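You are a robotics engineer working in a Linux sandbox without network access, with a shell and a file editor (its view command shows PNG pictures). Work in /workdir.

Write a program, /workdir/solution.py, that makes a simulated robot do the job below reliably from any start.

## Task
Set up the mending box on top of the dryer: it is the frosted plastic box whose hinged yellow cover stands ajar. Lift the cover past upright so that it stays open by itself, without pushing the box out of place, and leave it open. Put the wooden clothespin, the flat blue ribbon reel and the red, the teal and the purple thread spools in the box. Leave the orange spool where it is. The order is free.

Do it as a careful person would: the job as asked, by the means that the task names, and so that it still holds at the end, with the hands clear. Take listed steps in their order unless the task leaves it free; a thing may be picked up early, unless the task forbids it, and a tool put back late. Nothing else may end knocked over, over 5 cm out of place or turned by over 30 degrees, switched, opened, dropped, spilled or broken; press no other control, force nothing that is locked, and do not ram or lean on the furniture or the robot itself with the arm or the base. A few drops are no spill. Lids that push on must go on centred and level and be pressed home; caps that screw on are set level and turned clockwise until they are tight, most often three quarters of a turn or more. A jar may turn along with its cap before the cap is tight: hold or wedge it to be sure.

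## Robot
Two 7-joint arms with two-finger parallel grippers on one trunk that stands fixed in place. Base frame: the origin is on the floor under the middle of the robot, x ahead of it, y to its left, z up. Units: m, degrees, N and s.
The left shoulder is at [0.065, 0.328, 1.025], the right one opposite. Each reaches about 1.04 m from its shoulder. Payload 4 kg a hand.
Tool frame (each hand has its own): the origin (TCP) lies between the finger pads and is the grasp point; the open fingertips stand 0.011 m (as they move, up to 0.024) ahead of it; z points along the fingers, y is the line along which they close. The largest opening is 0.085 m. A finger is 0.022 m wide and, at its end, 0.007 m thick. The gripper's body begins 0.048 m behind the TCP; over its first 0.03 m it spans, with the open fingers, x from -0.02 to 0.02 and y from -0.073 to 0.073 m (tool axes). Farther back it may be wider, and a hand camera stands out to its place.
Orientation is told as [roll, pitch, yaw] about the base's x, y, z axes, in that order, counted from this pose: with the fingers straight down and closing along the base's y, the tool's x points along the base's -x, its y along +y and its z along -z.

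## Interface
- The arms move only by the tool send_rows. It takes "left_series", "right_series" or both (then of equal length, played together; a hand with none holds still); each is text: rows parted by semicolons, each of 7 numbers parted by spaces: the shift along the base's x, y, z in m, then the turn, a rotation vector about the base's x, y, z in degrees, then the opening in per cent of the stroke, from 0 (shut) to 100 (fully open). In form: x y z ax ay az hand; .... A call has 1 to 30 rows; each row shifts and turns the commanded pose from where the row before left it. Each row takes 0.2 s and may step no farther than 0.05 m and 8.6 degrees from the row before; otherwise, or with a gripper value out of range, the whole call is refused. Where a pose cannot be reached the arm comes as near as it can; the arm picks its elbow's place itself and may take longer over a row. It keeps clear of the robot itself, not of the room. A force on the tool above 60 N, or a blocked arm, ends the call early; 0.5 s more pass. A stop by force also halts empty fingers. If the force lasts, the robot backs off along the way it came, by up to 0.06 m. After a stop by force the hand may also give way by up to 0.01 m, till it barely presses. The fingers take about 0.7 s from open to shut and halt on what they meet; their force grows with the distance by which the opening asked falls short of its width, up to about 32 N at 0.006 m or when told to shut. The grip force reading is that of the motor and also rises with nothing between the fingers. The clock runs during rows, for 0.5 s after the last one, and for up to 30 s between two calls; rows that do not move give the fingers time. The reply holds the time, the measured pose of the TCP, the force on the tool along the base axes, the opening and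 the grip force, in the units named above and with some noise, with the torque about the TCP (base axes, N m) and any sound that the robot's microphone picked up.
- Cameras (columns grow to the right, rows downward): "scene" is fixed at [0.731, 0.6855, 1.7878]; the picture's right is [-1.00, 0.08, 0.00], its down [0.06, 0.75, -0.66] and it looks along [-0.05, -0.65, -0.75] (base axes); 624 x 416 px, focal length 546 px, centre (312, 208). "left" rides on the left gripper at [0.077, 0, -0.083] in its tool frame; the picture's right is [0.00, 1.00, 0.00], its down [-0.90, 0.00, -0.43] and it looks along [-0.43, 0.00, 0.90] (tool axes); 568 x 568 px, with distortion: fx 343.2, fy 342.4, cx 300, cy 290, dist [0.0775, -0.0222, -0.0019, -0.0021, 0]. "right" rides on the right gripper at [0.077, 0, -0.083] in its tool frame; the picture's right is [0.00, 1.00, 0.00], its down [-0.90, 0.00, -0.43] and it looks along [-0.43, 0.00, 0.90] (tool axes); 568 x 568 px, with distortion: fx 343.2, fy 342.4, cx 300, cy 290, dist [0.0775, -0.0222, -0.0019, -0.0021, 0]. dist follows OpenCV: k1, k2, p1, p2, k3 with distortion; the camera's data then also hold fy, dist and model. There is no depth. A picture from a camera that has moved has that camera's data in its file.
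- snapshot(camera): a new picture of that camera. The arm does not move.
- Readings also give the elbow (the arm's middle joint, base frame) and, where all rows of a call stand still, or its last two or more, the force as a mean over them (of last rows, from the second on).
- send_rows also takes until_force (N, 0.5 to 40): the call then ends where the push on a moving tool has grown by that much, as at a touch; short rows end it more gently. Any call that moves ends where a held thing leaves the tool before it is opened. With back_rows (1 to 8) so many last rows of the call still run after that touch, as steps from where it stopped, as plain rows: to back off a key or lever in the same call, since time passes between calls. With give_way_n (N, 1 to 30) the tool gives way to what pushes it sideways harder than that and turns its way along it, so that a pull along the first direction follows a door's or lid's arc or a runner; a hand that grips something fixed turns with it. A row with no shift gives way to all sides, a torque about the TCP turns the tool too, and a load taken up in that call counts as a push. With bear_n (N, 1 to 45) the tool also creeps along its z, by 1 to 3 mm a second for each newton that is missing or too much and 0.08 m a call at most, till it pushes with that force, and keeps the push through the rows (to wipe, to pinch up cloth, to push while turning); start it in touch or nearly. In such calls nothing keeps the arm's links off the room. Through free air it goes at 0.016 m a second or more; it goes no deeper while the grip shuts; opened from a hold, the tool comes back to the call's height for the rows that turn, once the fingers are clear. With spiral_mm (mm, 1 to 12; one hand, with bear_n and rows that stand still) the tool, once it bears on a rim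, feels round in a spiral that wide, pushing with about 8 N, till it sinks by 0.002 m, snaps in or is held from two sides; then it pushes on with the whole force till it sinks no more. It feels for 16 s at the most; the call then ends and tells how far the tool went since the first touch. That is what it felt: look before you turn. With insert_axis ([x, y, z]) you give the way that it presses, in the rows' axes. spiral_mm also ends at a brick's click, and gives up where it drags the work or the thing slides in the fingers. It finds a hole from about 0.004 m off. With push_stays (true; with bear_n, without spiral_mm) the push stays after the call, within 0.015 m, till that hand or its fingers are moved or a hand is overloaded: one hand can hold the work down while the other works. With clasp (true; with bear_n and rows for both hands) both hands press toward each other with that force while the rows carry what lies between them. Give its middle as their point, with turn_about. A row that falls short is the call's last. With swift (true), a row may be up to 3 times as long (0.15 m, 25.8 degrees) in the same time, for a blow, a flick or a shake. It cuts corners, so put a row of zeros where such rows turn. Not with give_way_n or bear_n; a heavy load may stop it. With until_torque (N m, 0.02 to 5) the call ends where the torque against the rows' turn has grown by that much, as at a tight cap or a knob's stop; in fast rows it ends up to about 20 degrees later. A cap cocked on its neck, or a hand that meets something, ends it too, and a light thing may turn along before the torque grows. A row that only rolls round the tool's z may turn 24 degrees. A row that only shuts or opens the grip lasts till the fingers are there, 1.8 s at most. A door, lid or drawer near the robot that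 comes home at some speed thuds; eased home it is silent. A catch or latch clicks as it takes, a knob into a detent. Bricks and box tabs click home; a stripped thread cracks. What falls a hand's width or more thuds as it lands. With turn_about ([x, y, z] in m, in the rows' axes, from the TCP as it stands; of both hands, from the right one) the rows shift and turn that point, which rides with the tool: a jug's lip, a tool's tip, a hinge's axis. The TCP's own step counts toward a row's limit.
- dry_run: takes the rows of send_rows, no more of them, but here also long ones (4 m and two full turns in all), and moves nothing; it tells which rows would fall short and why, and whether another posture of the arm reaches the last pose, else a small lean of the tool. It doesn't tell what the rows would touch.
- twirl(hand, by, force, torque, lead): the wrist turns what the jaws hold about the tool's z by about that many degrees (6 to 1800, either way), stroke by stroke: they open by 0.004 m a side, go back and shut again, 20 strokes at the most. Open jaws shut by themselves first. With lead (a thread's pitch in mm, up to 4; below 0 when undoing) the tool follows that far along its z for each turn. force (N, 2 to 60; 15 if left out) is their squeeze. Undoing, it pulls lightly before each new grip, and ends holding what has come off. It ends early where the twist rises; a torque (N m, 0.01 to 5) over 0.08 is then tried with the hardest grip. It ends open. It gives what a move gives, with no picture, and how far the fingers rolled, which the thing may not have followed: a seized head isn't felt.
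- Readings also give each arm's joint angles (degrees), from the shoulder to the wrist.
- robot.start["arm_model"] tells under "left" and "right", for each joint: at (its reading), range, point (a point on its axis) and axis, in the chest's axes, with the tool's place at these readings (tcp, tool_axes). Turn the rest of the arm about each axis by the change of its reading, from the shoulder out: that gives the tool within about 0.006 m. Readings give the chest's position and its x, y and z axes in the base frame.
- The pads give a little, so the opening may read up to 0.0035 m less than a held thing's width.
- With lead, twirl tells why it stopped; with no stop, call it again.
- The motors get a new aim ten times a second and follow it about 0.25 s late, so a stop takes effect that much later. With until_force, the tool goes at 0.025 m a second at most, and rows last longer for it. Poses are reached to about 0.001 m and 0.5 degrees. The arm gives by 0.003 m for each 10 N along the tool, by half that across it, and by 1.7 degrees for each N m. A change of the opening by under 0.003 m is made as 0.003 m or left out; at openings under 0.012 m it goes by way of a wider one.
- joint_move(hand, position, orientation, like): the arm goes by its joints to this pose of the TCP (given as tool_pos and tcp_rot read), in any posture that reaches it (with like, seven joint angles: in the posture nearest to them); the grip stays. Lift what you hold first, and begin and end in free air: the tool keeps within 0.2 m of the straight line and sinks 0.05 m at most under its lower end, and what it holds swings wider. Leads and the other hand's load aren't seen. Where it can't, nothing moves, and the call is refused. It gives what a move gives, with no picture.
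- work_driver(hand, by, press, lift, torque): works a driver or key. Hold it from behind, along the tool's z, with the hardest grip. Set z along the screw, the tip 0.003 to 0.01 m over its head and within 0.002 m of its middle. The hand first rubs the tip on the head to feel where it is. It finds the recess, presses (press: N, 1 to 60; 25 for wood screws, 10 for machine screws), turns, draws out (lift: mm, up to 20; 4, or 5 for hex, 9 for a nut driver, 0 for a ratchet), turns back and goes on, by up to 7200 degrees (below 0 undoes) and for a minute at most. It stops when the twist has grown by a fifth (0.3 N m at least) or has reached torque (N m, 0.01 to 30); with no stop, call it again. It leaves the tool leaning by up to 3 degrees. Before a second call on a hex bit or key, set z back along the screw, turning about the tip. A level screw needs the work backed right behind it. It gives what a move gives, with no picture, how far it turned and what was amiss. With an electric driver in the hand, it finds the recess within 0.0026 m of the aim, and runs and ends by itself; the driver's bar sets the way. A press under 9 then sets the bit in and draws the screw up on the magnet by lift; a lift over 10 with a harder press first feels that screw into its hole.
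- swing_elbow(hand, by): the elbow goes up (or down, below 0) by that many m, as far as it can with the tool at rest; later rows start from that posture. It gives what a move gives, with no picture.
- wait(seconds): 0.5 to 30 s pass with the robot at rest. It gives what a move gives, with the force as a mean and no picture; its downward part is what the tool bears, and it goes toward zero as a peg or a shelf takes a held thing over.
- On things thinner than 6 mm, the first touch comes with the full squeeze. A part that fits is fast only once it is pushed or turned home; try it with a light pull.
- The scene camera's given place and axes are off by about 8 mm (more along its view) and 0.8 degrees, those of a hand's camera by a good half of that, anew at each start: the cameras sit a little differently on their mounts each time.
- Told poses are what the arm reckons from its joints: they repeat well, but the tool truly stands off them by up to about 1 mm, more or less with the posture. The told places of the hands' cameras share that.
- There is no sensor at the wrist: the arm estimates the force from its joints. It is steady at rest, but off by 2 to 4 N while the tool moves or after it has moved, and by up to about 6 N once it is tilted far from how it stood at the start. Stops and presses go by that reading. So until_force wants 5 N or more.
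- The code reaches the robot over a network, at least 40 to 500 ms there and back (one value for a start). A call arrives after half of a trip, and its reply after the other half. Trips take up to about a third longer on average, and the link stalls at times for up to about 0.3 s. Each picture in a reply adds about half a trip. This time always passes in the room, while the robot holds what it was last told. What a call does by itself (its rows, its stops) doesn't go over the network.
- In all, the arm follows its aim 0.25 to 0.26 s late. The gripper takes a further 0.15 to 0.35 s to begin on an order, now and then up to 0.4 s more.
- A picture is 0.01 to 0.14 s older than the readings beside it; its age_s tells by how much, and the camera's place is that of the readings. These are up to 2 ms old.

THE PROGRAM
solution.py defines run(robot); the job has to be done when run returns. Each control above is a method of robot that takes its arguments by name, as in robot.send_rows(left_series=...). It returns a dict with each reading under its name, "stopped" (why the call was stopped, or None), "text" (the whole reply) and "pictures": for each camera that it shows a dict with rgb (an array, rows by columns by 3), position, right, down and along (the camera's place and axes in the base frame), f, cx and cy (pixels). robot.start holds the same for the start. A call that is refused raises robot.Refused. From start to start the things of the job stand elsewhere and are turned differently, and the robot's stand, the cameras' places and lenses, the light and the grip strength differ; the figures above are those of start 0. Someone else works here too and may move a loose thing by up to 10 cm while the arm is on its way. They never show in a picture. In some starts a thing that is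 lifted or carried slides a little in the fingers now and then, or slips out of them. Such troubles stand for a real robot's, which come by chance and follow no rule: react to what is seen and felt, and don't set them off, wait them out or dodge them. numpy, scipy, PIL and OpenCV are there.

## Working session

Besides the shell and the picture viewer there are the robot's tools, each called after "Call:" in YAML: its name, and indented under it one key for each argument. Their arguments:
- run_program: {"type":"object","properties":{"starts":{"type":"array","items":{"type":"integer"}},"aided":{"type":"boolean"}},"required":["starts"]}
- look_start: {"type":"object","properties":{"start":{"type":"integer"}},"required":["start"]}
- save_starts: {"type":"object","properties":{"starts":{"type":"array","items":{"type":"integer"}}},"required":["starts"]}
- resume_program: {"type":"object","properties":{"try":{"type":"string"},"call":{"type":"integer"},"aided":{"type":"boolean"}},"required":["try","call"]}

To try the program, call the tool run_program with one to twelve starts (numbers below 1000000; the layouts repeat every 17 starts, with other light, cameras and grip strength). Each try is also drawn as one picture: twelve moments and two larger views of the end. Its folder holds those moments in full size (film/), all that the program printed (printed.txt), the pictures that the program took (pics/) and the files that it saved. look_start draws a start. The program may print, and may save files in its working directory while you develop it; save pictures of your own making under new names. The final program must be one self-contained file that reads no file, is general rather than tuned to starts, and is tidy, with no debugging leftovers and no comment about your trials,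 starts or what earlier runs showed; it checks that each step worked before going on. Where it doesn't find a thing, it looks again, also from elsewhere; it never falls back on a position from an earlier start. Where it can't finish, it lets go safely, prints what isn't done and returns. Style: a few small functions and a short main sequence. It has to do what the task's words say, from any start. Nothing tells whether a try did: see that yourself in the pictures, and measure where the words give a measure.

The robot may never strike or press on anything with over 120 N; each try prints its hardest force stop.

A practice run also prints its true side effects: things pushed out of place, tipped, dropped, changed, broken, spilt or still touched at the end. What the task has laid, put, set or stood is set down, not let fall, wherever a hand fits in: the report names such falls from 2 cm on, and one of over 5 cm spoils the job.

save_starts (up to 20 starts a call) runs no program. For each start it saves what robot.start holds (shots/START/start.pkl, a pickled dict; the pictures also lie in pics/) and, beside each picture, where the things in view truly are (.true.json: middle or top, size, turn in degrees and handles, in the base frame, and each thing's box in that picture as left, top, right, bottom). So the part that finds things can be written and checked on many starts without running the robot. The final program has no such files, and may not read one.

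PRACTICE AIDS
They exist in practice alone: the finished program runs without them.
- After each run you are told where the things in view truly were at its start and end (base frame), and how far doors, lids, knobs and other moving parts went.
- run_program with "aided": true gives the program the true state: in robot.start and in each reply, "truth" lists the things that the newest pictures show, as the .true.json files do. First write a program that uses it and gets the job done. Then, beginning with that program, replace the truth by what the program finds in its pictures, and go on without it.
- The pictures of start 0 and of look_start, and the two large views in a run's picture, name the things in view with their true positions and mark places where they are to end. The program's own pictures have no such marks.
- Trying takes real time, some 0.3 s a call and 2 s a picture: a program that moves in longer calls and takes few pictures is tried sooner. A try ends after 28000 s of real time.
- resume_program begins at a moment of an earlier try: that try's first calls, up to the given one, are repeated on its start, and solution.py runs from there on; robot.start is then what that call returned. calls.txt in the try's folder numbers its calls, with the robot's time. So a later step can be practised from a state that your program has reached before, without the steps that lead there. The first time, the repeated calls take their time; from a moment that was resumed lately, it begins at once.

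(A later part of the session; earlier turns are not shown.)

```bash
cd /workdir; ls; ls dev; wc -l dev/p*.py; cat runs/014_start1007/log.txt | cut -c1-220 | tail -80
```

```text
dev
pics
runs
shots
solution.py
start0
base.py
build.sh
cal.py
cal0.pkl
cam.py
dbg.py
e1.py
e2.py
e3.py
e4.py
ed.py
geo.py
kin.py
lay.py
m0.png
m1.png
m2.png
map.py
map2.py
map3.py
nudge_unused.py
old1
old2
p1_shapes.py
p2_sight.py
p3_find.py
p4_plan.py
p5_act.py
p6_job.py
replay.py
rl.py
s1.txt
s2.txt
sim.py
sol.py
t.py
t1.py
t10.py
t11.py
t12.py
t13.py
t14.py
t15.py
t16.py
t17.py
t18.py
t2.py
t3.py
t4.py
t5.py
t6.py
t7.py
t8.py
t9.py
z.png
z2.png
  194 dev/p1_shapes.py
  183 dev/p2_sight.py
  123 dev/p3_find.py
  230 dev/p4_plan.py
  211 dev/p5_act.py
  376 dev/p6_job.py
 1317 total
 67 177.5 look l lid 118/118 box[ 0.8 -0.8  0.2] ora(1 1 0) red(0 -0 0) tea(-0 1 0) pur(0 2 0) rib(1 -0 0) clo*(-1 1 -1) unk:clo
 68 184.4   at l [-0.5  0.2  0.4] 0.2deg F [0.5 0.  1. ] q [ 14  68 -50   8  32  69  17]
 72 191.1 look l lid 118/118 box[ 0.8 -0.8  0.2] ora(1 1 0) red(0 -0 0) tea(0 1 0) pur(0 2 0) rib(-0 -0 0) clo(-3 2 0) unk:
 72 191.1 cover lid 118/118 box[ 0.8 -0.8  0.2] ora(1 1 0) red(0 -0 0) tea(0 1 0) pur(0 2 0) rib(-0 -0 0) clo(-3 2 0) unk:
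 72 191.1 PICK red spool left open 0.052 want 40 cost 0.69 ('gap 24.0', array([-40.3,  49.2,   0. ,  29.4,  12.6,   3.5,   7.4]))
 75 198.4 look l lid 118/118 box[ 0.8 -0.8  0.2] ora(1 1 0) red(0 -0 0) tea(0 1 0) pur(0 2 0) rib(-0 -0 0) clo(-3 2 0) unk:
 76 203.7   at l [0.3 0.3 0.4] 0.1deg F [ 0.4  0.3 -0.8] q [ 37  73 -40   6  40  53  -1]
 77 204.9   shut 30.0
 79 207.1 look l lid 118/118 box[ 0.8 -0.8  0.2] ora(1 1 0) tea(0 1 0) pur(0 2 0) rib(-0 -0 0) clo(-3 2 0) red*(0 -0 0) unk:red
 79 207.1 SET red spool plan_into_box cost 0.90 gap 7.0 [ 30.2  13.6 -33.   48.1  -1.    0.9   0. ]
 82 223.1 look l lid 118/118 box[ 0.8 -0.8  0.2] ora(1 1 0) tea(0 1 0) pur(0 2 0) rib(1 0 0) clo(0 -1 0) red*(-0 -0 0) unk:red
 83 229.3   at l [0.4 1.  0.7] 0.2deg F [1.2 0.4 1.7] q [  5  62 -50  34  39  46   3]
 87 234.4 look l lid 118/118 box[ 0.8 -0.8  0.2] ora(1 1 0) tea(0 1 0) pur(0 2 0) rib(1 -1 0) clo(-0 -0 0) red(0 1 0) unk:
 87 234.4 cover lid 118/118 box[ 0.8 -0.8  0.2] ora(1 1 0) tea(0 1 0) pur(0 2 0) rib(1 -1 0) clo(-0 -0 0) red(0 1 0) unk:
 87 234.4 PICK teal spool left open 0.038 want None cost 0.73 ('gap 4.6', array([-60.8,  81.5,  -0. ,  47.4,  20. ,  -1.4,   6.7]))
 90 254.0 look l lid 118/118 box[ 0.8 -0.8  0.2] ora(2 0 0) tea(1 -1 0) pur(0 2 0) rib(1 -1 0) clo(-0 -0 0) red(1 -0 0) unk:
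 91 260.3   at l [-0.2  0.4  0.3] 0.4deg F [-0.7  0.9  1.3] q [ -5  87 -94   4  16  62  82]
 92 261.5   shut 29.6
 94 263.6 look l lid 118/118 box[ 0.8 -0.8  0.2] ora(2 0 0) pur(0 2 0) rib(1 -1 0) clo(-0 -0 0) red(1 -1 0) tea*(1 -0 1) unk:tea
 94 263.6 SET teal spool plan_onto_top cost 0.00 gap 30.0 [-149.4  -80.4  -19.9   81.     0.3    5.8    0. ]
 97 269.8 look l lid 118/118 box[ 0.8 -0.8  0.2] ora(2 0 0) pur(1 2 0) rib(1 -1 0) clo(-0 -0 0) red(0 1 0) tea*(2 -0 0) unk:tea
 98 276.0   at l [-0.2 -1.1  0.7] 0.2deg F [ 0.9 -0.3  2.9] q [ -4  46 -43 119 -14 -63  35]
102 280.7 look l lid 118/118 box[ 0.8 -0.8  0.2] pur(1 2 0) rib(1 -1 0) clo(-0 -0 0) red(0 1 0) tea(-0 -1 0) unk:
102 280.7 cover lid 118/118 box[ 0.8 -0.8  0.2] pur(1 2 0) rib(1 -1 0) clo(-0 -0 0) red(0 1 0) tea(-0 -1 0) unk:
102 280.7 PICK teal spool left open 0.052 want 40 cost 0.06 ('gap 24.0', array([-16.4,  39.8,  -0.2,  14.7,  18.4,   0. ,   8.2]))
105 286.9 look l lid 118/118 box[ 0.8 -0.8  0.2] ora(2 0 0) pur(1 2 0) rib(1 -1 0) clo(1 -1 0) red(-0 1 0) tea(-0 -0 0) unk:
106 291.7   at l [ 0.1  0.  -0.4] 0.3deg F [ 0.4 -0.2  1.5] q [   0   35  -43   84 -126  -39  133]
107 293.0   shut 29.6
109 295.1 look l lid 118/118 box[ 0.8 -0.8  0.2] ora(2 0 0) pur(1 1 0) rib(1 -1 0) clo(1 -1 0) red(-0 1 0) tea*(1 -0 0) unk:tea
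109 295.1 SET teal spool plan_into_box cost 1.01 gap 4.9 [ -5.7   4.5 -34.7  36.    1.8   7.5   0.2]
110 295.1   short l [  -3   29  -49   77 -134  -48  141] left hand would fall short: row 8, 9 (row 8: joint 7 at its end (1 is at the shoulder); short by 0.004 m and 0.0 degrees; another posture of the arm r
111 312.7   unwind l [ -94   28 -133   86 -142  -86  149]
112 312.7 PRINT Trouble: it found no way there; nothing moved
112 312.7 SET teal spool plan_into_box cost 1.01 gap 4.7 [ -6.4   4.7 -38.6  36.4   1.9   8.6   0.4]
113 312.7   short l [ -94   28 -133   86 -142  -86  149] left hand would fall short: row 20, 21, 22 (row 20: joint 7 at its end (1 is at the shoulder); short by 0.003 m and 0.0 degrees; another posture of th
114 330.3   at l [-42.8  34.1   7. ] 4.1deg F [ 0.8 -1.2 -0.8] q [   0   60 -103   35  -91  -80  175]
114 330.3 PRINT Trouble: the left hand did not arrive (None)
115 335.2   unwind l [ -73   38 -138   87 -126 -101  133]
116 335.2 PRINT Trouble: it found no way there; nothing moved
117 335.2 look s lid 118/118 box[ 0.8 -0.8  0.2] pur(1 1 0) rib(1 -1 0) clo(1 -1 0) red(-0 1 0) tea*(-0 0 -0) unk:tea
117 335.2 SET teal spool plan_into_box cost 1.00 gap 4.9 [ -5.9   3.7 -36.3  36.    1.9   5.3   0.2]
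118 335.2   short l [ -73   38 -138   87 -126 -101  133] left hand would fall short: row 21, 22 (row 21: joint 7 at its end (1 is at the shoulder); short by 0.015 m and 1.0 degrees; another posture of the ar
119 351.9   at l [-33.   23.6   5.2] 3.1deg F [ 0.5  1.7 -0.7] q [   4   61 -105   31  -86  -79  175]
119 351.9 PRINT Trouble: the left hand did not arrive (None)
120 356.7   unwind l [ -73   38 -138   86 -126 -101  133]
121 356.7 PRINT Trouble: it found no way there; nothing moved
121 356.7 SET teal spool plan_onto_top cost 0.00 gap 30.0 [-162.9 -120.   -15.3   40.     0.1    9.7    0. ]
124 363.3 look l lid 118/118 box[ 0.8 -0.8  0.2] pur(1 2 0) rib(1 -1 0) clo(0 1 0) red(-0 1 0) tea*(0 -0 0) unk:tea
125 369.3   at l [0.2 0.2 0.1] 0.1deg F [1.2 0.7 1. ] q [-10  49 -78  88 -95 -62 113]
129 374.0 look l lid 118/118 box[ 0.8 -0.8  0.2] pur(1 2 0) rib(1 -1 0) clo(2 1 0) red(-0 1 0) tea(-0 1 0) unk:
129 374.0 cover lid 118/118 box[ 0.8 -0.8  0.2] pur(1 2 0) rib(1 -1 0) clo(2 1 0) red(-0 1 0) tea(-0 1 0) unk:
129 374.0 PICK purple spool left open 0.052 want 40 cost 0.06 ('gap 24.0', array([-8. , 39.9,  0.2, 17.1, 19.2, -0.4,  7.8]))
130 380.0   unwind l [ -74   39 -138   87 -126 -100  133]
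133 401.0 look l lid 118/118 box[ 0.8 -0.8  0.2] ora(2 0 0) pur(0 0 0) rib(1 -1 0) clo(2 1 0) red(-0 1 0) tea(-0 1 0) unk:
134 405.7   at l [ 0.5  0.2 -1.2] 0.2deg F [0.2 0.7 1.7] q [ 9 37 -2 69  5 34 -6]
135 407.6   shut 27.5
137 409.7 look l lid 118/118 box[ 0.8 -0.8  0.2] ora(2 0 0) rib(1 -1 0) clo(2 1 0) red(-0 1 0) tea(-0 1 0) pur*(-0 -0 0) unk:pur
137 409.7 SET purple spool plan_into_box cost 0.99 gap 4.8 [ -5.6   4.7 -36.   36.9   1.5  18.    0.3]
140 423.8 look l lid 118/118 box[ 0.8 -0.8  0.2] ora(2 1 0) rib(1 -1 0) clo(-0 -1 0) red(0 1 0) tea(-0 1 0) pur*(-1 -0 0) unk:pur
141 430.2   at l [-0.3  0.3  1.1] 0.3deg F [ 2.  -0.2  0.2] q [ 16  62 -12  12   1  70  18]
145 435.4 look l lid 118/118 box[ 0.8 -0.8  0.2] ora(1 1 0) rib(1 -1 0) clo(-0 -1 0) red(-0 0 0) tea(-0 1 0) pur(-0 0 0) unk:
148 438.6 look l lid 118/118 box[ 0.8 -0.8  0.2] ora(1 1 0) rib(1 -1 0) clo(-0 -0 0) red(0 0 0) tea(-0 1 0) pur(-1 -0 0) unk:
149 444.3   unwind l [  1 -13   7  87  -1  76   5]
151 445.1 look s lid 118/118 box[ 0.8 -0.8  0.2] rib(1 -1 0) red(0 0 0) tea(-0 1 0) pur(-1 -0 0) unk:
151 445.1 cover lid 118/118 box[ 0.8 -0.8  0.2] rib(1 -1 0) red(0 0 0) tea(-0 1 0) pur(-1 -0 0) unk:
151 445.1 cover lid 118/118 box[ 0.8 -0.8  0.2] rib(1 -1 0) red(0 0 0) tea(-0 1 0) pur(-1 -0 0) unk:
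151 445.1 PICK teal spool left open 0.052 want 40 cost 0.06 ('gap 24.0', array([-24.4,  39.7,  -0.9,  17.2,  19.3,   2.6,   8. ]))
154 451.5 look l lid 118/118 box[ 0.8 -0.8  0.2] rib(1 -1 0) clo(3 -1 0) red(0 0 0) tea(0 0 0) pur(-0 1 0) unk:
155 456.2   at l [-0.1  0.5  0.3] 0.3deg F [1.9 0.6 0.1] q [ 22  25  -6  91  11  24 -12]
156 457.6   shut 30.0
158 459.6 look l lid 118/118 box[ 0.8 -0.8  0.2] rib(1 -1 0) clo(1 -1 0) red(0 0 0) pur(-1 0 0) tea*(-0 -0 -1) unk:tea
158 459.6 SET teal spool plan_into_box cost 2.91 gap 2.8 [ 37.7 -43.1 -34.1  41.  -12.3  33.5  20.9]
161 474.9 look l lid 118/118 box[ 0.8 -0.8  0.2] ora(1 1 0) rib(1 -1 0) clo(1 -1 0) red(-0 0 0) pur(-0 -1 0) tea*(-1 1 -1) unk:tea
162 482.1   at l [-0.2  0.1  0.3] 0.3deg F [ 0.2  1.6 -0.8] q [ 17  67 -17   6  -4  70  10]
166 487.3 look l lid 118/118 box[ 1.8 -0.8  0.2] ora(1 1 0) rib(1 -1 0) clo(0 -1 0) red(-0 0 0) pur(-1 -0 0) tea(0 0 0) unk:
169 491.1 look l lid 118/118 box[ 1.8 -0.8  0.2] ora(1 1 0) rib(1 -1 0) red(-0 1 0) pur(-1 -0 0) tea(0 1 0) unk:
170 496.8   unwind l [  1 -13   6  88   0  75   4]
172 497.6 look s lid 118/118 box[ 1.8 -0.8  0.2] rib(1 -1 0) red(-0 1 0) pur(-1 -0 0) tea(0 1 0) unk:
172 497.6 PRINT Done.
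172 497.6 real 1123 cpu 181
```

```bash
cd /workdir/dev; cat p5_act.py
```

```text
# ---------------------------------------------------------------- the robot and its workplace

class Trouble(Exception):
    """A step did not work out as planned."""


class Arm:
    def __init__(self, robot, side):
        self.robot, self.side = robot, side
        sign = 1 if side == 'left' else -1
        self.shoulder = np.array([0.06, 0.33 * sign, 1.025])
        self.rest = np.array([0.42, 0.36 * sign, 1.25]), tool_rotation(0, 30)
        self.keep_out = Solid((0.2, -0.6 * sign, 1), (0.36, 0.4, 1))   # where the other arm rests
        self.asked, self.load = STROKE, None
        self.read(robot.start)

    def read(self, reply):
        angles = Rotation.from_euler('xyz', reply[f'{self.side}_tcp_rot'], degrees=True)
        self.position, self.rotation = np.array(reply[f'{self.side}_tool_pos']), angles.as_matrix() @ HAND_DOWN
        self.opening = float(np.clip(reply[f'{self.side}_opening'], 0, STROKE))
        self.joints = np.array(reply[f'{self.side}_joint angles'])
        return reply.get('stopped')

    def rows(self, poses, step, angle):
        """Rows that lead through the poses, none of them longer than the given step and angle."""
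        rows, position, rotation = [], self.position, self.rotation
        for goal, facing in poses:
            shift, spin = goal - position, Rotation.from_matrix(facing @ rotation.T).as_rotvec(degrees=True)
            count = 1 + int(max(norm(shift) / step, norm(spin) / angle))
            row = [*shift / count, *spin / count, 100 * self.asked / STROKE]
            rows += [' '.join(f'{value:.5f}' for value in row)] * count
            position, rotation = goal, facing
        return rows

    def send(self, rows, **options):
        for first in range(0, len(rows), 30):
            series = {f'{self.side}_series': ';'.join(rows[first:first + 30])}
            stopped = self.read(self.robot.send_rows(**series, **options))
            if stopped:
                return stopped
        return None

    def reaches(self, poses):
        rows = self.rows(poses[::-1 - len(poses) // 30][::-1], 4, 360)
        return 'fall short' not in self.robot.dry_run(**{f'{self.side}_series': ';'.join(rows)})['text']

    def follow(self, poses, step=0.048, **options):
        """Move through the poses and tell why the robot stopped early, if it did."""
        stopped = self.send(self.rows(poses, step, 8), **options)
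        if self.load and stopped:
            self.read(self.robot.wait(seconds=1))
        if self.load and self.opening < 0.6 * self.load.width:
            self.load = None
        return stopped

    def move(self, poses, step=0.048):
        """Move through free air, making sure that the hand arrives, and with its load."""
        load, stopped = self.load, self.follow(poses, step)
        if load and not self.load:
            raise Trouble(f'the {load.name} slipped out of the fingers')
        if stopped or norm(self.position - poses[-1][0]) > 0.008:
            raise Trouble(f'the {self.side} hand did not arrive ({stopped})')

    def descend(self, way):
        """Go down a way till its end or till a touch, and tell how much of it is left."""
        stopped = self.follow(way[::-1], 0.02, until_force=8)
        left = self.position - way[0][0]
        if not stopped and norm(left) > 0.0025:
            self.follow([(self.position + left, self.rotation)])   # ease off a touch too light for a stop
        return norm(left)

    def retreat(self, way):
        self.move([pose for pose in way[:-1] if pose[0][2] > self.position[2] + 0.003] + way[-1:], 0.02)

    def set_opening(self, opening):
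        self.asked = opening
        self.send([f'0 0 0 0 0 0 {100 * opening / STROKE:.2f}'])

    def wound_up(self):
        return (abs(self.joints[::2]) > [100, 65, 90, 120]).any()

    def unwind(self):
        """Rest in the posture, elbow up and camera on top, from which the arm reaches over the dryer."""
        angles = Rotation.from_matrix(self.rest[1] @ HAND_DOWN).as_euler('xyz', degrees=True)
        self.read(self.robot.joint_move(hand=self.side, position=self.rest[0].tolist(),
                                        orientation=angles.tolist(), like=[0, -10, 0, 90, 0, 70, 0]))

    def balls(self):
        balls = [hand_balls(round(opening, 3)) for opening in (self.opening, self.asked)]
        return np.vstack([balls[0], self.load.hull.balls(0.004, 0.008) if self.load else balls[1]])

    def solids(self):
        return [solid.moved(self.position, self.rotation) for solid in hand_solids(self.opening)]

    def carried(self):
        return [self.load.moved(self.position, self.rotation)] if self.load else []


class Workplace:
    """The arms, and what their cameras and the scene camera have shown of the box and the things."""

    def __init__(self, robot):
        self.robot, self.left, self.right = robot, Arm(robot, 'left'), Arm(robot, 'right')
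        self.gains = {camera: white_gains(data['rgb']) for camera, data in robot.start['pictures'].items()}
        self.mounts = {camera: np.zeros(6) for camera in self.gains}
        self.arms, self.box, self.cupboard, self.known_top = [self.left, self.right], None, None, None
        self.things, self.sharpness, self.missed_at = {}, {}, {}
        self.box_shift, self.kept_free = np.zeros(3), []

    def picture(self, arm=None):
        camera = arm.side if arm else 'scene'
        data = self.robot.snapshot(camera=camera)['pictures'][camera]
        arms = [arm] if arm else [self.left, self.right]
        hand = [solid for arm in arms for solid in arm.solids() + [thing.hull for thing in arm.carried()]]
        return Picture(data, camera, self.gains[camera], self.mounts, hand)

    def others(self, name=None):
        return [thing for thing in self.things.values() if thing.name != name]

    def obstacles(self, name=None, box=None):
        return (box or self.box).solids + [thing.hull for thing in self.others(name)]

    def bounds(self, arm):
        return [self.cupboard, arm.keep_out]

    def loaded_arm(self):
        return next((arm for arm in self.arms if arm.load), None)

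    def in_box(self, name):
        return name in self.things and self.box.holds(self.things[name].position)

    def set_box(self, box):
        """Take a new pose of the box; what is in it has come along."""
        rotation = box.rotation @ self.box.rotation.T
        for name in filter(self.in_box, list(self.things)):
            self.things[name] = self.things[name].moved(box.position - rotation @ self.box.position, rotation)
        self.box = box

    def track_box(self, picture):
        """Fit the box anew if the picture shows that its cover is not where it was."""
        pixel = norm(self.box.cover[0].centre - picture.eye) / picture.focal[0]
        if picture.view_of(self.box.cover).sum() * pixel ** 2 < 0.002:
            return
        misfit = abs(outline_misfit(picture, cover_outline(picture), self.box))
        if len(misfit) and np.percentile(misfit, 65) < 0.5 + 0.0035 / pixel:
            return
        scene = picture if picture.camera == 'scene' else self.picture()
        seen, share = find_box(scene)
        if share < 0.9:
            seen, share = find_box(picture)
        moved = share >= 0.9 and norm(seen.cover[0].corners() - self.box.cover[0].corners()).max() > 0.012
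        box, share = fit_box([picture, scene], seen if moved else self.box)
        if moved or (share > 0.85 and picture is not scene):
            self.set_box(box if share > 0.85 else seen)

    def track(self, picture, name):
        """Bring one thing up to date from a picture.

        It is forgotten if it is plainly gone, unless it was missed there before and then seen there again.
        """
        known, others = self.things.get(name), self.others(name)
        thing, fit, share, gone = None, 0.0, 0.0, False
        if known:
            old_fit, old_share = Evidence(picture, known, self.box, others).judge(known, True)
            if old_share < 0.35:
                return
            gone = old_fit < 0.3 and old_share > 0.6
            thing, fit, share = settle(picture, known, self.box, others, True)
        if fit < 0.58:
            thing, fit, share = search(picture, name, self.box, others)
        if fit >= 0.58 and share >= 0.35 and (fit > 0.75 or self.box.holds(thing.position) or not self.in_box(name)):
            sharpness = share ** 2 * picture.focal[0] / norm(thing.position - picture.eye)
            if not known or gone or sharpness > 0.5 * self.sharpness[name] or (share > 0.7 and fit > old_fit + 0.15):
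                self.things[name], self.sharpness[name] = thing, sharpness
        elif gone and not self.in_box(name) and norm(known.position - self.missed_at.get(name, 0)) > 0.012:
            self.missed_at[name] = self.things.pop(name).position

    def study(self, picture):
        held = [arm.load.name for arm in self.arms if arm.load]
        for name in EVERYTHING:
            if name not in held:
                self.track(picture, name)

    def look(self, arm=None):
        picture = self.picture(arm)
        self.track_box(picture)
        self.study(picture)

    def route(self, arm, goal):
        unseen = block((-2, 2), (-2, 2), (TOP - 1, TOP + 0.04))
        return plan_route(arm.shoulder, arm.balls(), self.obstacles() + [unseen], self.bounds(arm),
                          (arm.position, arm.rotation), goal)

    def park(self, arm):
        if norm(arm.position - arm.rest[0]) > 0.01:
            if arm.follow(self.route(arm, arm.rest)):
                raise Trouble(f'the {arm.side} hand was stopped on its way back')
            arm.unwind()

    def travel(self, arm, way):
        """Bring a hand to the free end of a way, in a posture in which it can go down that way."""
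        self.park(self.right if arm is self.left else self.left)
        if (arm.wound_up() and not arm.load) or not arm.reaches(self.route(arm, way[-1]) + way[::-1]):
            self.park(arm)
        arm.move(self.route(arm, way[-1]))

    def aim_camera(self, arm, point, swing=0, tilt=45, lean=0, distance=0.28):
        solids = self.obstacles() + self.bounds(arm) + [block((-2, 2), (-2, 2), (TOP - 1, TOP + 0.05))]
        self.travel(arm, plan_view(arm.shoulder, arm.balls(), solids, point, swing, tilt, lean, distance).way)
```

```bash
cd /workdir/dev; cat p6_job.py
```

```text
# ---------------------------------------------------------------- the job

def survey(work):
    """Find the box, calibrate the cameras on its cover, and find the things."""
    pictures = [work.picture()]
    work.box, share = find_box(pictures[0])
    if share < 0.6:
        raise Trouble('the box was not found')
    work.cupboard = block((0.18, 1), (-1, 1), (0.37, 1)).moved(work.box.position, work.box.rotation)
    work.arms = [arm for arm in (work.left, work.right) if norm(work.box.position - arm.shoulder) < 0.98]
    for arm in reversed(work.arms):
        for view in ((-35, 50, 25), (0, 30, 0), (35, 50, -25), (0, 68, 0)):
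            work.aim_camera(arm, work.box.cover[0].centre, *view, 0.24)
            pictures.append(work.picture(arm))
    work.box, share = fit_box(pictures, fit_box(pictures[1:], work.box)[0], calibrate=True)
    if share < 0.85:
        raise Trouble('the pictures of the box do not agree')
    for picture in pictures:
        work.study(picture)
    for name in EVERYTHING:
        seek(work, name)
    margin = Solid(np.zeros(3), np.add(BOX_HALF, 0.1)).moved(work.box.position, work.box.rotation)
    points = np.vstack([margin.corners()] + [thing.hull.corners() for thing in work.others()])
    work.known_top = ConvexHull(points[:, :2]).equations


def seek(work, name):
    """Look for a thing with the scene camera, then all round the box with the hands' cameras."""
    if name not in work.things:
        take_stock(work)
    for x, y in LOOKOUTS:
        if name not in work.things:
            point = work.box.position + work.box.rotation @ [x, y, 0]
            arm = min(work.arms, key=lambda arm: norm(point - arm.shoulder))
            arm.asked = STROKE
            work.aim_camera(arm, point, distance=0.33)
            work.look(arm)
    return work.things.get(name)


def box_tilt(work):
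    """The tilt of the fingers with which the left arm reaches down into the back of the box."""
    point = work.box.position + work.box.rotation @ [0.025, 0, 0.03]
    rotation = within_reach(work.left.shoulder, point, tool_rotation(bearing(point - work.left.shoulder), 22))
    return np.degrees(np.arccos(-rotation[2, 2])) + 2


def best_grasp(work, name, arms, wanted_tilt=None, box=None):
    """The cheapest grasp by these arms; narrow fingers are tried where wide ones have little room."""
    thing, grasps = work.things[name], []
    for extra in (0.022, 0.008):
        for arm in arms:
            if norm(thing.position - arm.shoulder) < REACH + TOOL_LENGTH + 0.02:
                opening = round(min(thing.width + extra, STROKE), 3)
                solids = work.obstacles(name, box) + work.bounds(arm)
                plan = plan_grasp(arm.shoulder, thing, solids, opening, wanted_tilt)
                grasps.append(Grasp(plan.cost, plan, arm, opening, wanted_tilt))
        if any(grasp.cost < 0.5 for grasp in grasps):
            break
    return min(grasps, key=lambda grasp: grasp.cost, default=Grasp(np.inf, None, None, None, None))


def choose_grasp(work, name):
    """A grasp that leads straight into the box if there is a fair one, else one for fetching it nearer."""
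    direct = best_grasp(work, name, [work.left], box_tilt(work))
    if direct.cost < 0.9:
        return direct
    fetch = best_grasp(work, name, work.arms)
    return direct if direct.cost < fetch.cost + 0.7 else fetch


def hover(work, arm, plan, plan_again):
    """Go to the free end of a plan's way, look from there, and fit the plan to what is seen."""
    work.travel(arm, plan.way)
    work.look(arm)
    fresh = plan_again(plan.values)
    if fresh.cost > 1.5 * plan.cost + 1 or norm(fresh.way[-1][0] - arm.position) > 0.04:
        raise Trouble('something is no longer where it was')
    return fresh


def pick(work, name, grasp):
    """Take a thing and lift it."""
    def plan_again(near):
        if name not in work.things:
            raise Trouble(f'the {name} is no longer where it was')
        solids = work.obstacles(name) + work.bounds(arm)
        return plan_grasp(arm.shoulder, work.things[name], solids, grasp.opening, grasp.tilt, near)

    if grasp.cost > 12:
        raise Trouble(f'no hand can get at the {name}')
    arm, arm.asked = grasp.arm, grasp.opening
    plan = hover(work, arm, grasp.plan, plan_again)
    thing = work.things.pop(name)
    if arm.descend(plan.way) < 0.004:
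        arm.set_opening(0)
    if arm.asked == 0 and 0.7 * thing.width < arm.opening < thing.width + 0.009:
        arm.load = in_fingers(thing, arm.position, arm.rotation)
    else:
        arm.set_opening(grasp.opening)
    arm.retreat(plan.way)
    work.look(arm)
    if not arm.load:
        raise Trouble(f'the fingers missed the {name}')


def plan_into_box(work, arm, near=None):
    """A way to set the load down in the part of the box that the hand can reach.

    The reel lies in the middle and bears the clothespin and two spools in a row;
    the third spool stands in the back corner towards which the hand points.
    """
    box, load, ahead = work.box, arm.load, turn('Z', bearing(work.box.position - arm.shoulder))
    side = np.sign(box.rotation[:, 1] @ ahead[:, 0])
    corner = box.position + box.rotation @ [0.03, 0.049 * side, 0]
    reel = work.things['ribbon reel'].position if work.in_box('ribbon reel') else np.zeros(3)
    solids = [box.shell] + work.obstacles()[1:] + work.bounds(arm)

    def level_at(spots):
        return support_height(spots, box, work.others())

    def preference(spots, _):
        along, across, _ = ((spots - reel) @ ahead).T
        if load.name == 'ribbon reel':
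            return short_of(norm(spots - corner), 0.055, 0.035)
        if load.name == 'clothespin':
            return np.minimum(((across + 0.021 * side) / 0.008) ** 2 + (along / 0.03) ** 2, 1.5)
        feet = np.c_[spots[:, :2], level_at(spots) + 0.018]
        room = np.min([solid.distance(feet) for solid in solids], axis=0)
        off = np.hypot(along, across)
        on_reel = 0.8 + short_of(-off, -0.021, 0.006) + short_of(abs(along), 0.018, 0.015)
        return (off < REEL_SEAT) * on_reel + np.minimum(short_of(room, 0.0175, 0.003), 2)

    floor = np.outer(np.subtract(BOX_HALF[:2], BOX_WALL + load.width / 2), [-1, 1]).clip([[-0.035], [-1]])
    on_reel = [(0.018, 0, 0), (-0.018, 0, 0)] if load.round else [(0, -0.021 * side, 0)]
    seats = [corner] * (load.name in SPOOLS) + [reel + ahead @ seat for seat in on_reel if reel.any()]
    areas = [(box.body.local(seat)[:2, None] + [-0.012, 0.012]).clip(floor[:, :1], floor[:, 1:])
             for seat in seats if near is None]
    plans = [plan_setting(arm.shoulder, load, arm.opening, solids, (box.position, box.rotation), area, level_at,
                          preference, near) for area in [floor] + areas]
    return min(plans, key=lambda plan: plan.cost)


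def plan_onto_top(work, arm, near=None):
    """A way to set the load down in the open, where the left hand can take it for the box."""
    box, shoulder = work.box, work.left.shoulder
    easy = max(norm((box.position - shoulder)[:2]) - 0.04, 0.7)

    def preference(spots, axes):
        outside = (spots[:, :2] @ work.known_top[:, :2].T + work.known_top[:, 2]).max(1)
        room = np.min([solid.distance(spots + 0.02 * UP) for solid in work.obstacles() + work.kept_free], axis=0)
        across = abs(np.cross(axes, spots - shoulder)[:, 2]) / norm(spots - shoulder)
        return (short_of(-outside, 0, 0.005) + short_of(room, 0.05 + arm.load.width / 2, 0.03)
                + short_of(-norm(spots - shoulder), -easy, 0.06) + arm.load.lying * across ** 2
                + short_of(-box.body.local(spots)[:, 0], 0.04, 0.06))

    return plan_setting(arm.shoulder, arm.load, arm.opening, work.obstacles() + work.bounds(arm),
                        (box.position, box.rotation), [(-0.22, 0.08), (-0.3, 0.3)], lambda spots: TOP, preference, near)


def set_down(work, arm, planner, plan):
    """Lower the load till it touches or the planned way ends, let go and withdraw."""
    def plan_again(near):
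        if not arm.load:
            raise Trouble(f'the {name} slipped out of the fingers')
        return planner(work, arm, near)

    name = arm.load.name
    plan = hover(work, arm, plan, plan_again)
    if arm.descend(plan.way) > 0.02 or not arm.load:
        arm.retreat(plan.way)
        raise Trouble(f'the {name} did not get to its place')
    thing, arm.load = arm.carried()[0], None
    arm.set_opening(release_opening(arm.opening))
    level = support_height(thing.position, work.box, work.others())
    work.things[name] = resting(name, *thing.position[:2], bearing(thing.rotation[:, 2]), level, thing.lying)
    work.sharpness[name] = 0
    arm.retreat(plan.way)
    arm.set_opening(STROKE)
    work.look(arm)


def put_aside(work):
    """Set whatever a hand holds down on the top."""
    arm = work.loaded_arm()
    if arm:
        set_down(work, arm, plan_onto_top, plan_onto_top(work, arm))


def wall_grip(box):
    """The way out of a pose in which the fingers straddle the box's left wall, in front of the cover."""
    rotation = tool_rotation(box.yaw, 42)
    grip = box.position + box.rotation @ [-0.025, 0.0785, 0.083]
    return [(grip - back * rotation[:, 2], rotation) for back in (0.016, 0.045, 0.075, 0.105)]


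def slide_box(work, wanted_shift):
    """Draw the box by its wall till it stands off its own place by the wanted shift."""
    arm, shift = work.left, wanted_shift - work.box_shift
    if norm(shift) < 0.004:
        return
    put_aside(work)
    arm.asked = 0.025
    work.travel(arm, wall_grip(work.box))
    work.look(arm)
    way = wall_grip(work.box)
    if arm.descend(way) < 0.004:
        arm.set_opening(0)
        arm.follow([(way[0][0] + shift, way[0][1])], 0.004)
        drawn = (arm.position - way[0][0]) * [1, 1, 0]
        work.set_box(work.box.shifted(drawn))
        work.box_shift = work.box_shift + drawn
        arm.set_opening(0.025)
    arm.retreat(wall_grip(work.box))
    work.look(arm)
    if norm(work.box_shift - wanted_shift) > 0.004:
        raise Trouble('the box did not slide to where it should')


def make_room(work, name, grasp):
    """A better grasp of a thing that stands too close behind the box, got by drawing the box forward a little."""
    best, chosen = grasp.cost - 1, None
    for direction in (130, 155, 180, 205, 230):
        shift = BOX_LEEWAY * turn('Z', work.box.yaw + direction)[:, 0]
        box = work.box.shifted(shift - work.box_shift)
        in_way = [thing.name for thing in work.others(name) if not work.in_box(thing.name)
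                  and box.body.distance(thing.hull.balls(0.004, 0.008)[:, :3]).min() < 0.012]
        if set(in_way) <= set(WANTED):
            cost = best_grasp(work, name, work.arms, box=box).cost + 0.2 * len(in_way)
            if cost < best:
                best, chosen = cost, (shift, box, in_way)
    if not chosen:
        return grasp
    shift, box, in_way = chosen
    work.kept_free = [box.body, box.shifted(-shift).body]
    for other in in_way:
        pick(work, other, best_grasp(work, other, work.arms))
        put_aside(work)
    slide_box(work, shift)
    return best_grasp(work, name, work.arms)


def fetch(work, name, grasp):
    """Move a thing to the open part of the top, leaving the box in its place."""
    pick(work, name, make_room(work, name, grasp) if grasp.cost > 3 else grasp)
    put_aside(work)
    slide_box(work, np.zeros(3))
    work.kept_free = []


def clear_behind_cover(work):
    """Fetch the things that would be harder to get at once the cover stands open."""
    put_aside(work)
    for name in WANTED:
        x, y, _ = work.box.body.local(work.things[name].position) if seek(work, name) else np.zeros(3)
        if x > 0 and abs(y) < 0.2:
            later = best_grasp(work, name, work.arms, box=Box(*work.box.values[:3], OPEN_ANGLE))
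            now = best_grasp(work, name, work.arms) if later.cost > 0.4 else later
            if now.cost < later.cost - 0.15 or now.cost > 3:
                fetch(work, name, now)


def cover_push(box, shoulder):
    """Poses in which the shut fingertips enter under the cover's tab and lead it round its hinge."""
    angles = np.arange(box.angle - 6, OPEN_ANGLE, 2.3)
    radii = np.interp(angles, [28, 70, 120], [0.112, 0.131, 0.127])
    tips = box.hinge + apply(turn('ZY', box.yaw, angles), np.c_[-radii, 0 * radii, 0 * radii - 0.003])
    for tilt in range(72, 40, -4):
        rotation = tool_rotation((bearing(box.hinge - shoulder) + box.yaw) / 2, tilt)
        places = tips - rotation @ [0.011, 0, 0.024]
        entry = places[0] - 0.055 * rotation[:, 2]
        if wrist_reach(shoulder, entry, rotation) > 0.33:
            break
    return [(place, rotation) for place in [entry, *places, places[-1] - 0.08 * rotation[:, 2]]]


def open_cover(work):
    arm, box = work.left, work.box
    if box.angle > STAYS_OPEN:
        return
    arm.asked = 0
    work.travel(arm, cover_push(box, arm.shoulder)[::-1])
    work.look(arm)
    if norm(work.box.position - box.position) > 0.015:
        raise Trouble('the box is no longer where it was')
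    arm.follow(cover_push(work.box, arm.shoulder), 0.015)
    work.box, arm.asked, pictures = Box(*work.box.values[:3], OPEN_ANGLE), STROKE, []
    for swing in (-20, 20):
        work.aim_camera(arm, work.box.hinge + 0.02 * UP, swing, 55)
        pictures.append(work.picture(arm))
    fits = [fit_box(pictures, Box(*work.box.values[:3], angle)) for angle in (OPEN_ANGLE, 75, 30)]
    work.box = max(fits, key=lambda fit: fit[1])[0]
    if work.box.angle <= STAYS_OPEN:
        raise Trouble('the cover is not open far enough')


def stow(work, name):
    """Bring a thing into the box, by way of a place on the top where the first grip does not allow that."""
    for patience in (5, 6, 9, 20):
        if not work.loaded_arm():
            if not seek(work, name):
                raise Trouble(f'the {name} was not found')
            if work.in_box(name):
                return
            open_cover(work)
            grasp = choose_grasp(work, name)
            if grasp.tilt is None or grasp.cost > 3:
                fetch(work, name, grasp)
                continue
            pick(work, name, grasp)
        plan = plan_into_box(work, work.left) if work.left.load else None
        if plan and plan.cost < patience:
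            set_down(work, work.left, plan_into_box, plan)
        else:
            put_aside(work)
    if not work.in_box(name):
        raise Trouble(f'the {name} is not in the box')


def inspect(work):
    """Look over the box and the top, so that what has not stayed as it was left shows up."""
    work.left.asked = STROKE
    work.aim_camera(work.left, work.box.hinge - 0.04 * UP, tilt=35)
    work.look(work.left)
    take_stock(work)


def take_stock(work):
    withdraw(work)
    work.look()


def withdraw(work):
    for arm in work.arms:
        work.park(arm)


def not_done(work):
    jobs = [f'the {name} is not in the box' for name in WANTED if not work.in_box(name)]
    jobs += ['the cover is not open'] * bool(work.box.angle <= STAYS_OPEN)
    return jobs + ['the box is not back in its place'] * bool(norm(work.box_shift) > 0.004)


def persist(step, work, *arguments, tries=5):
    """Repeat a step till it works; each try starts from what the cameras have shown by then."""
    for attempt in range(tries):
        try:
            if attempt > 1 and work.cupboard:
                take_stock(work)
            step(work, *arguments)
            return True
        except (Trouble, work.robot.Refused) as trouble:
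            print('Trouble:', trouble)
    return False


def run(robot):
    work = Workplace(robot)
    for arm in work.arms:
        arm.follow([(arm.position * [1, 1, 0] + arm.rest[0] * UP, arm.rotation)])
        arm.unwind()
    if not persist(survey, work, tries=4):
        print('Not done: the box was not found, so nothing was touched.')
        return
    persist(clear_behind_cover, work)
    for _ in range(3):
        if not_done(work) and persist(open_cover, work):
            for name in WANTED:
                persist(stow, work, name)
                persist(put_aside, work)
            persist(inspect, work)
    persist(slide_box, work, np.zeros(3))
    persist(withdraw, work)
    print('Not done: ' + '; '.join(not_done(work)) if not_done(work) else 'Done.')
```

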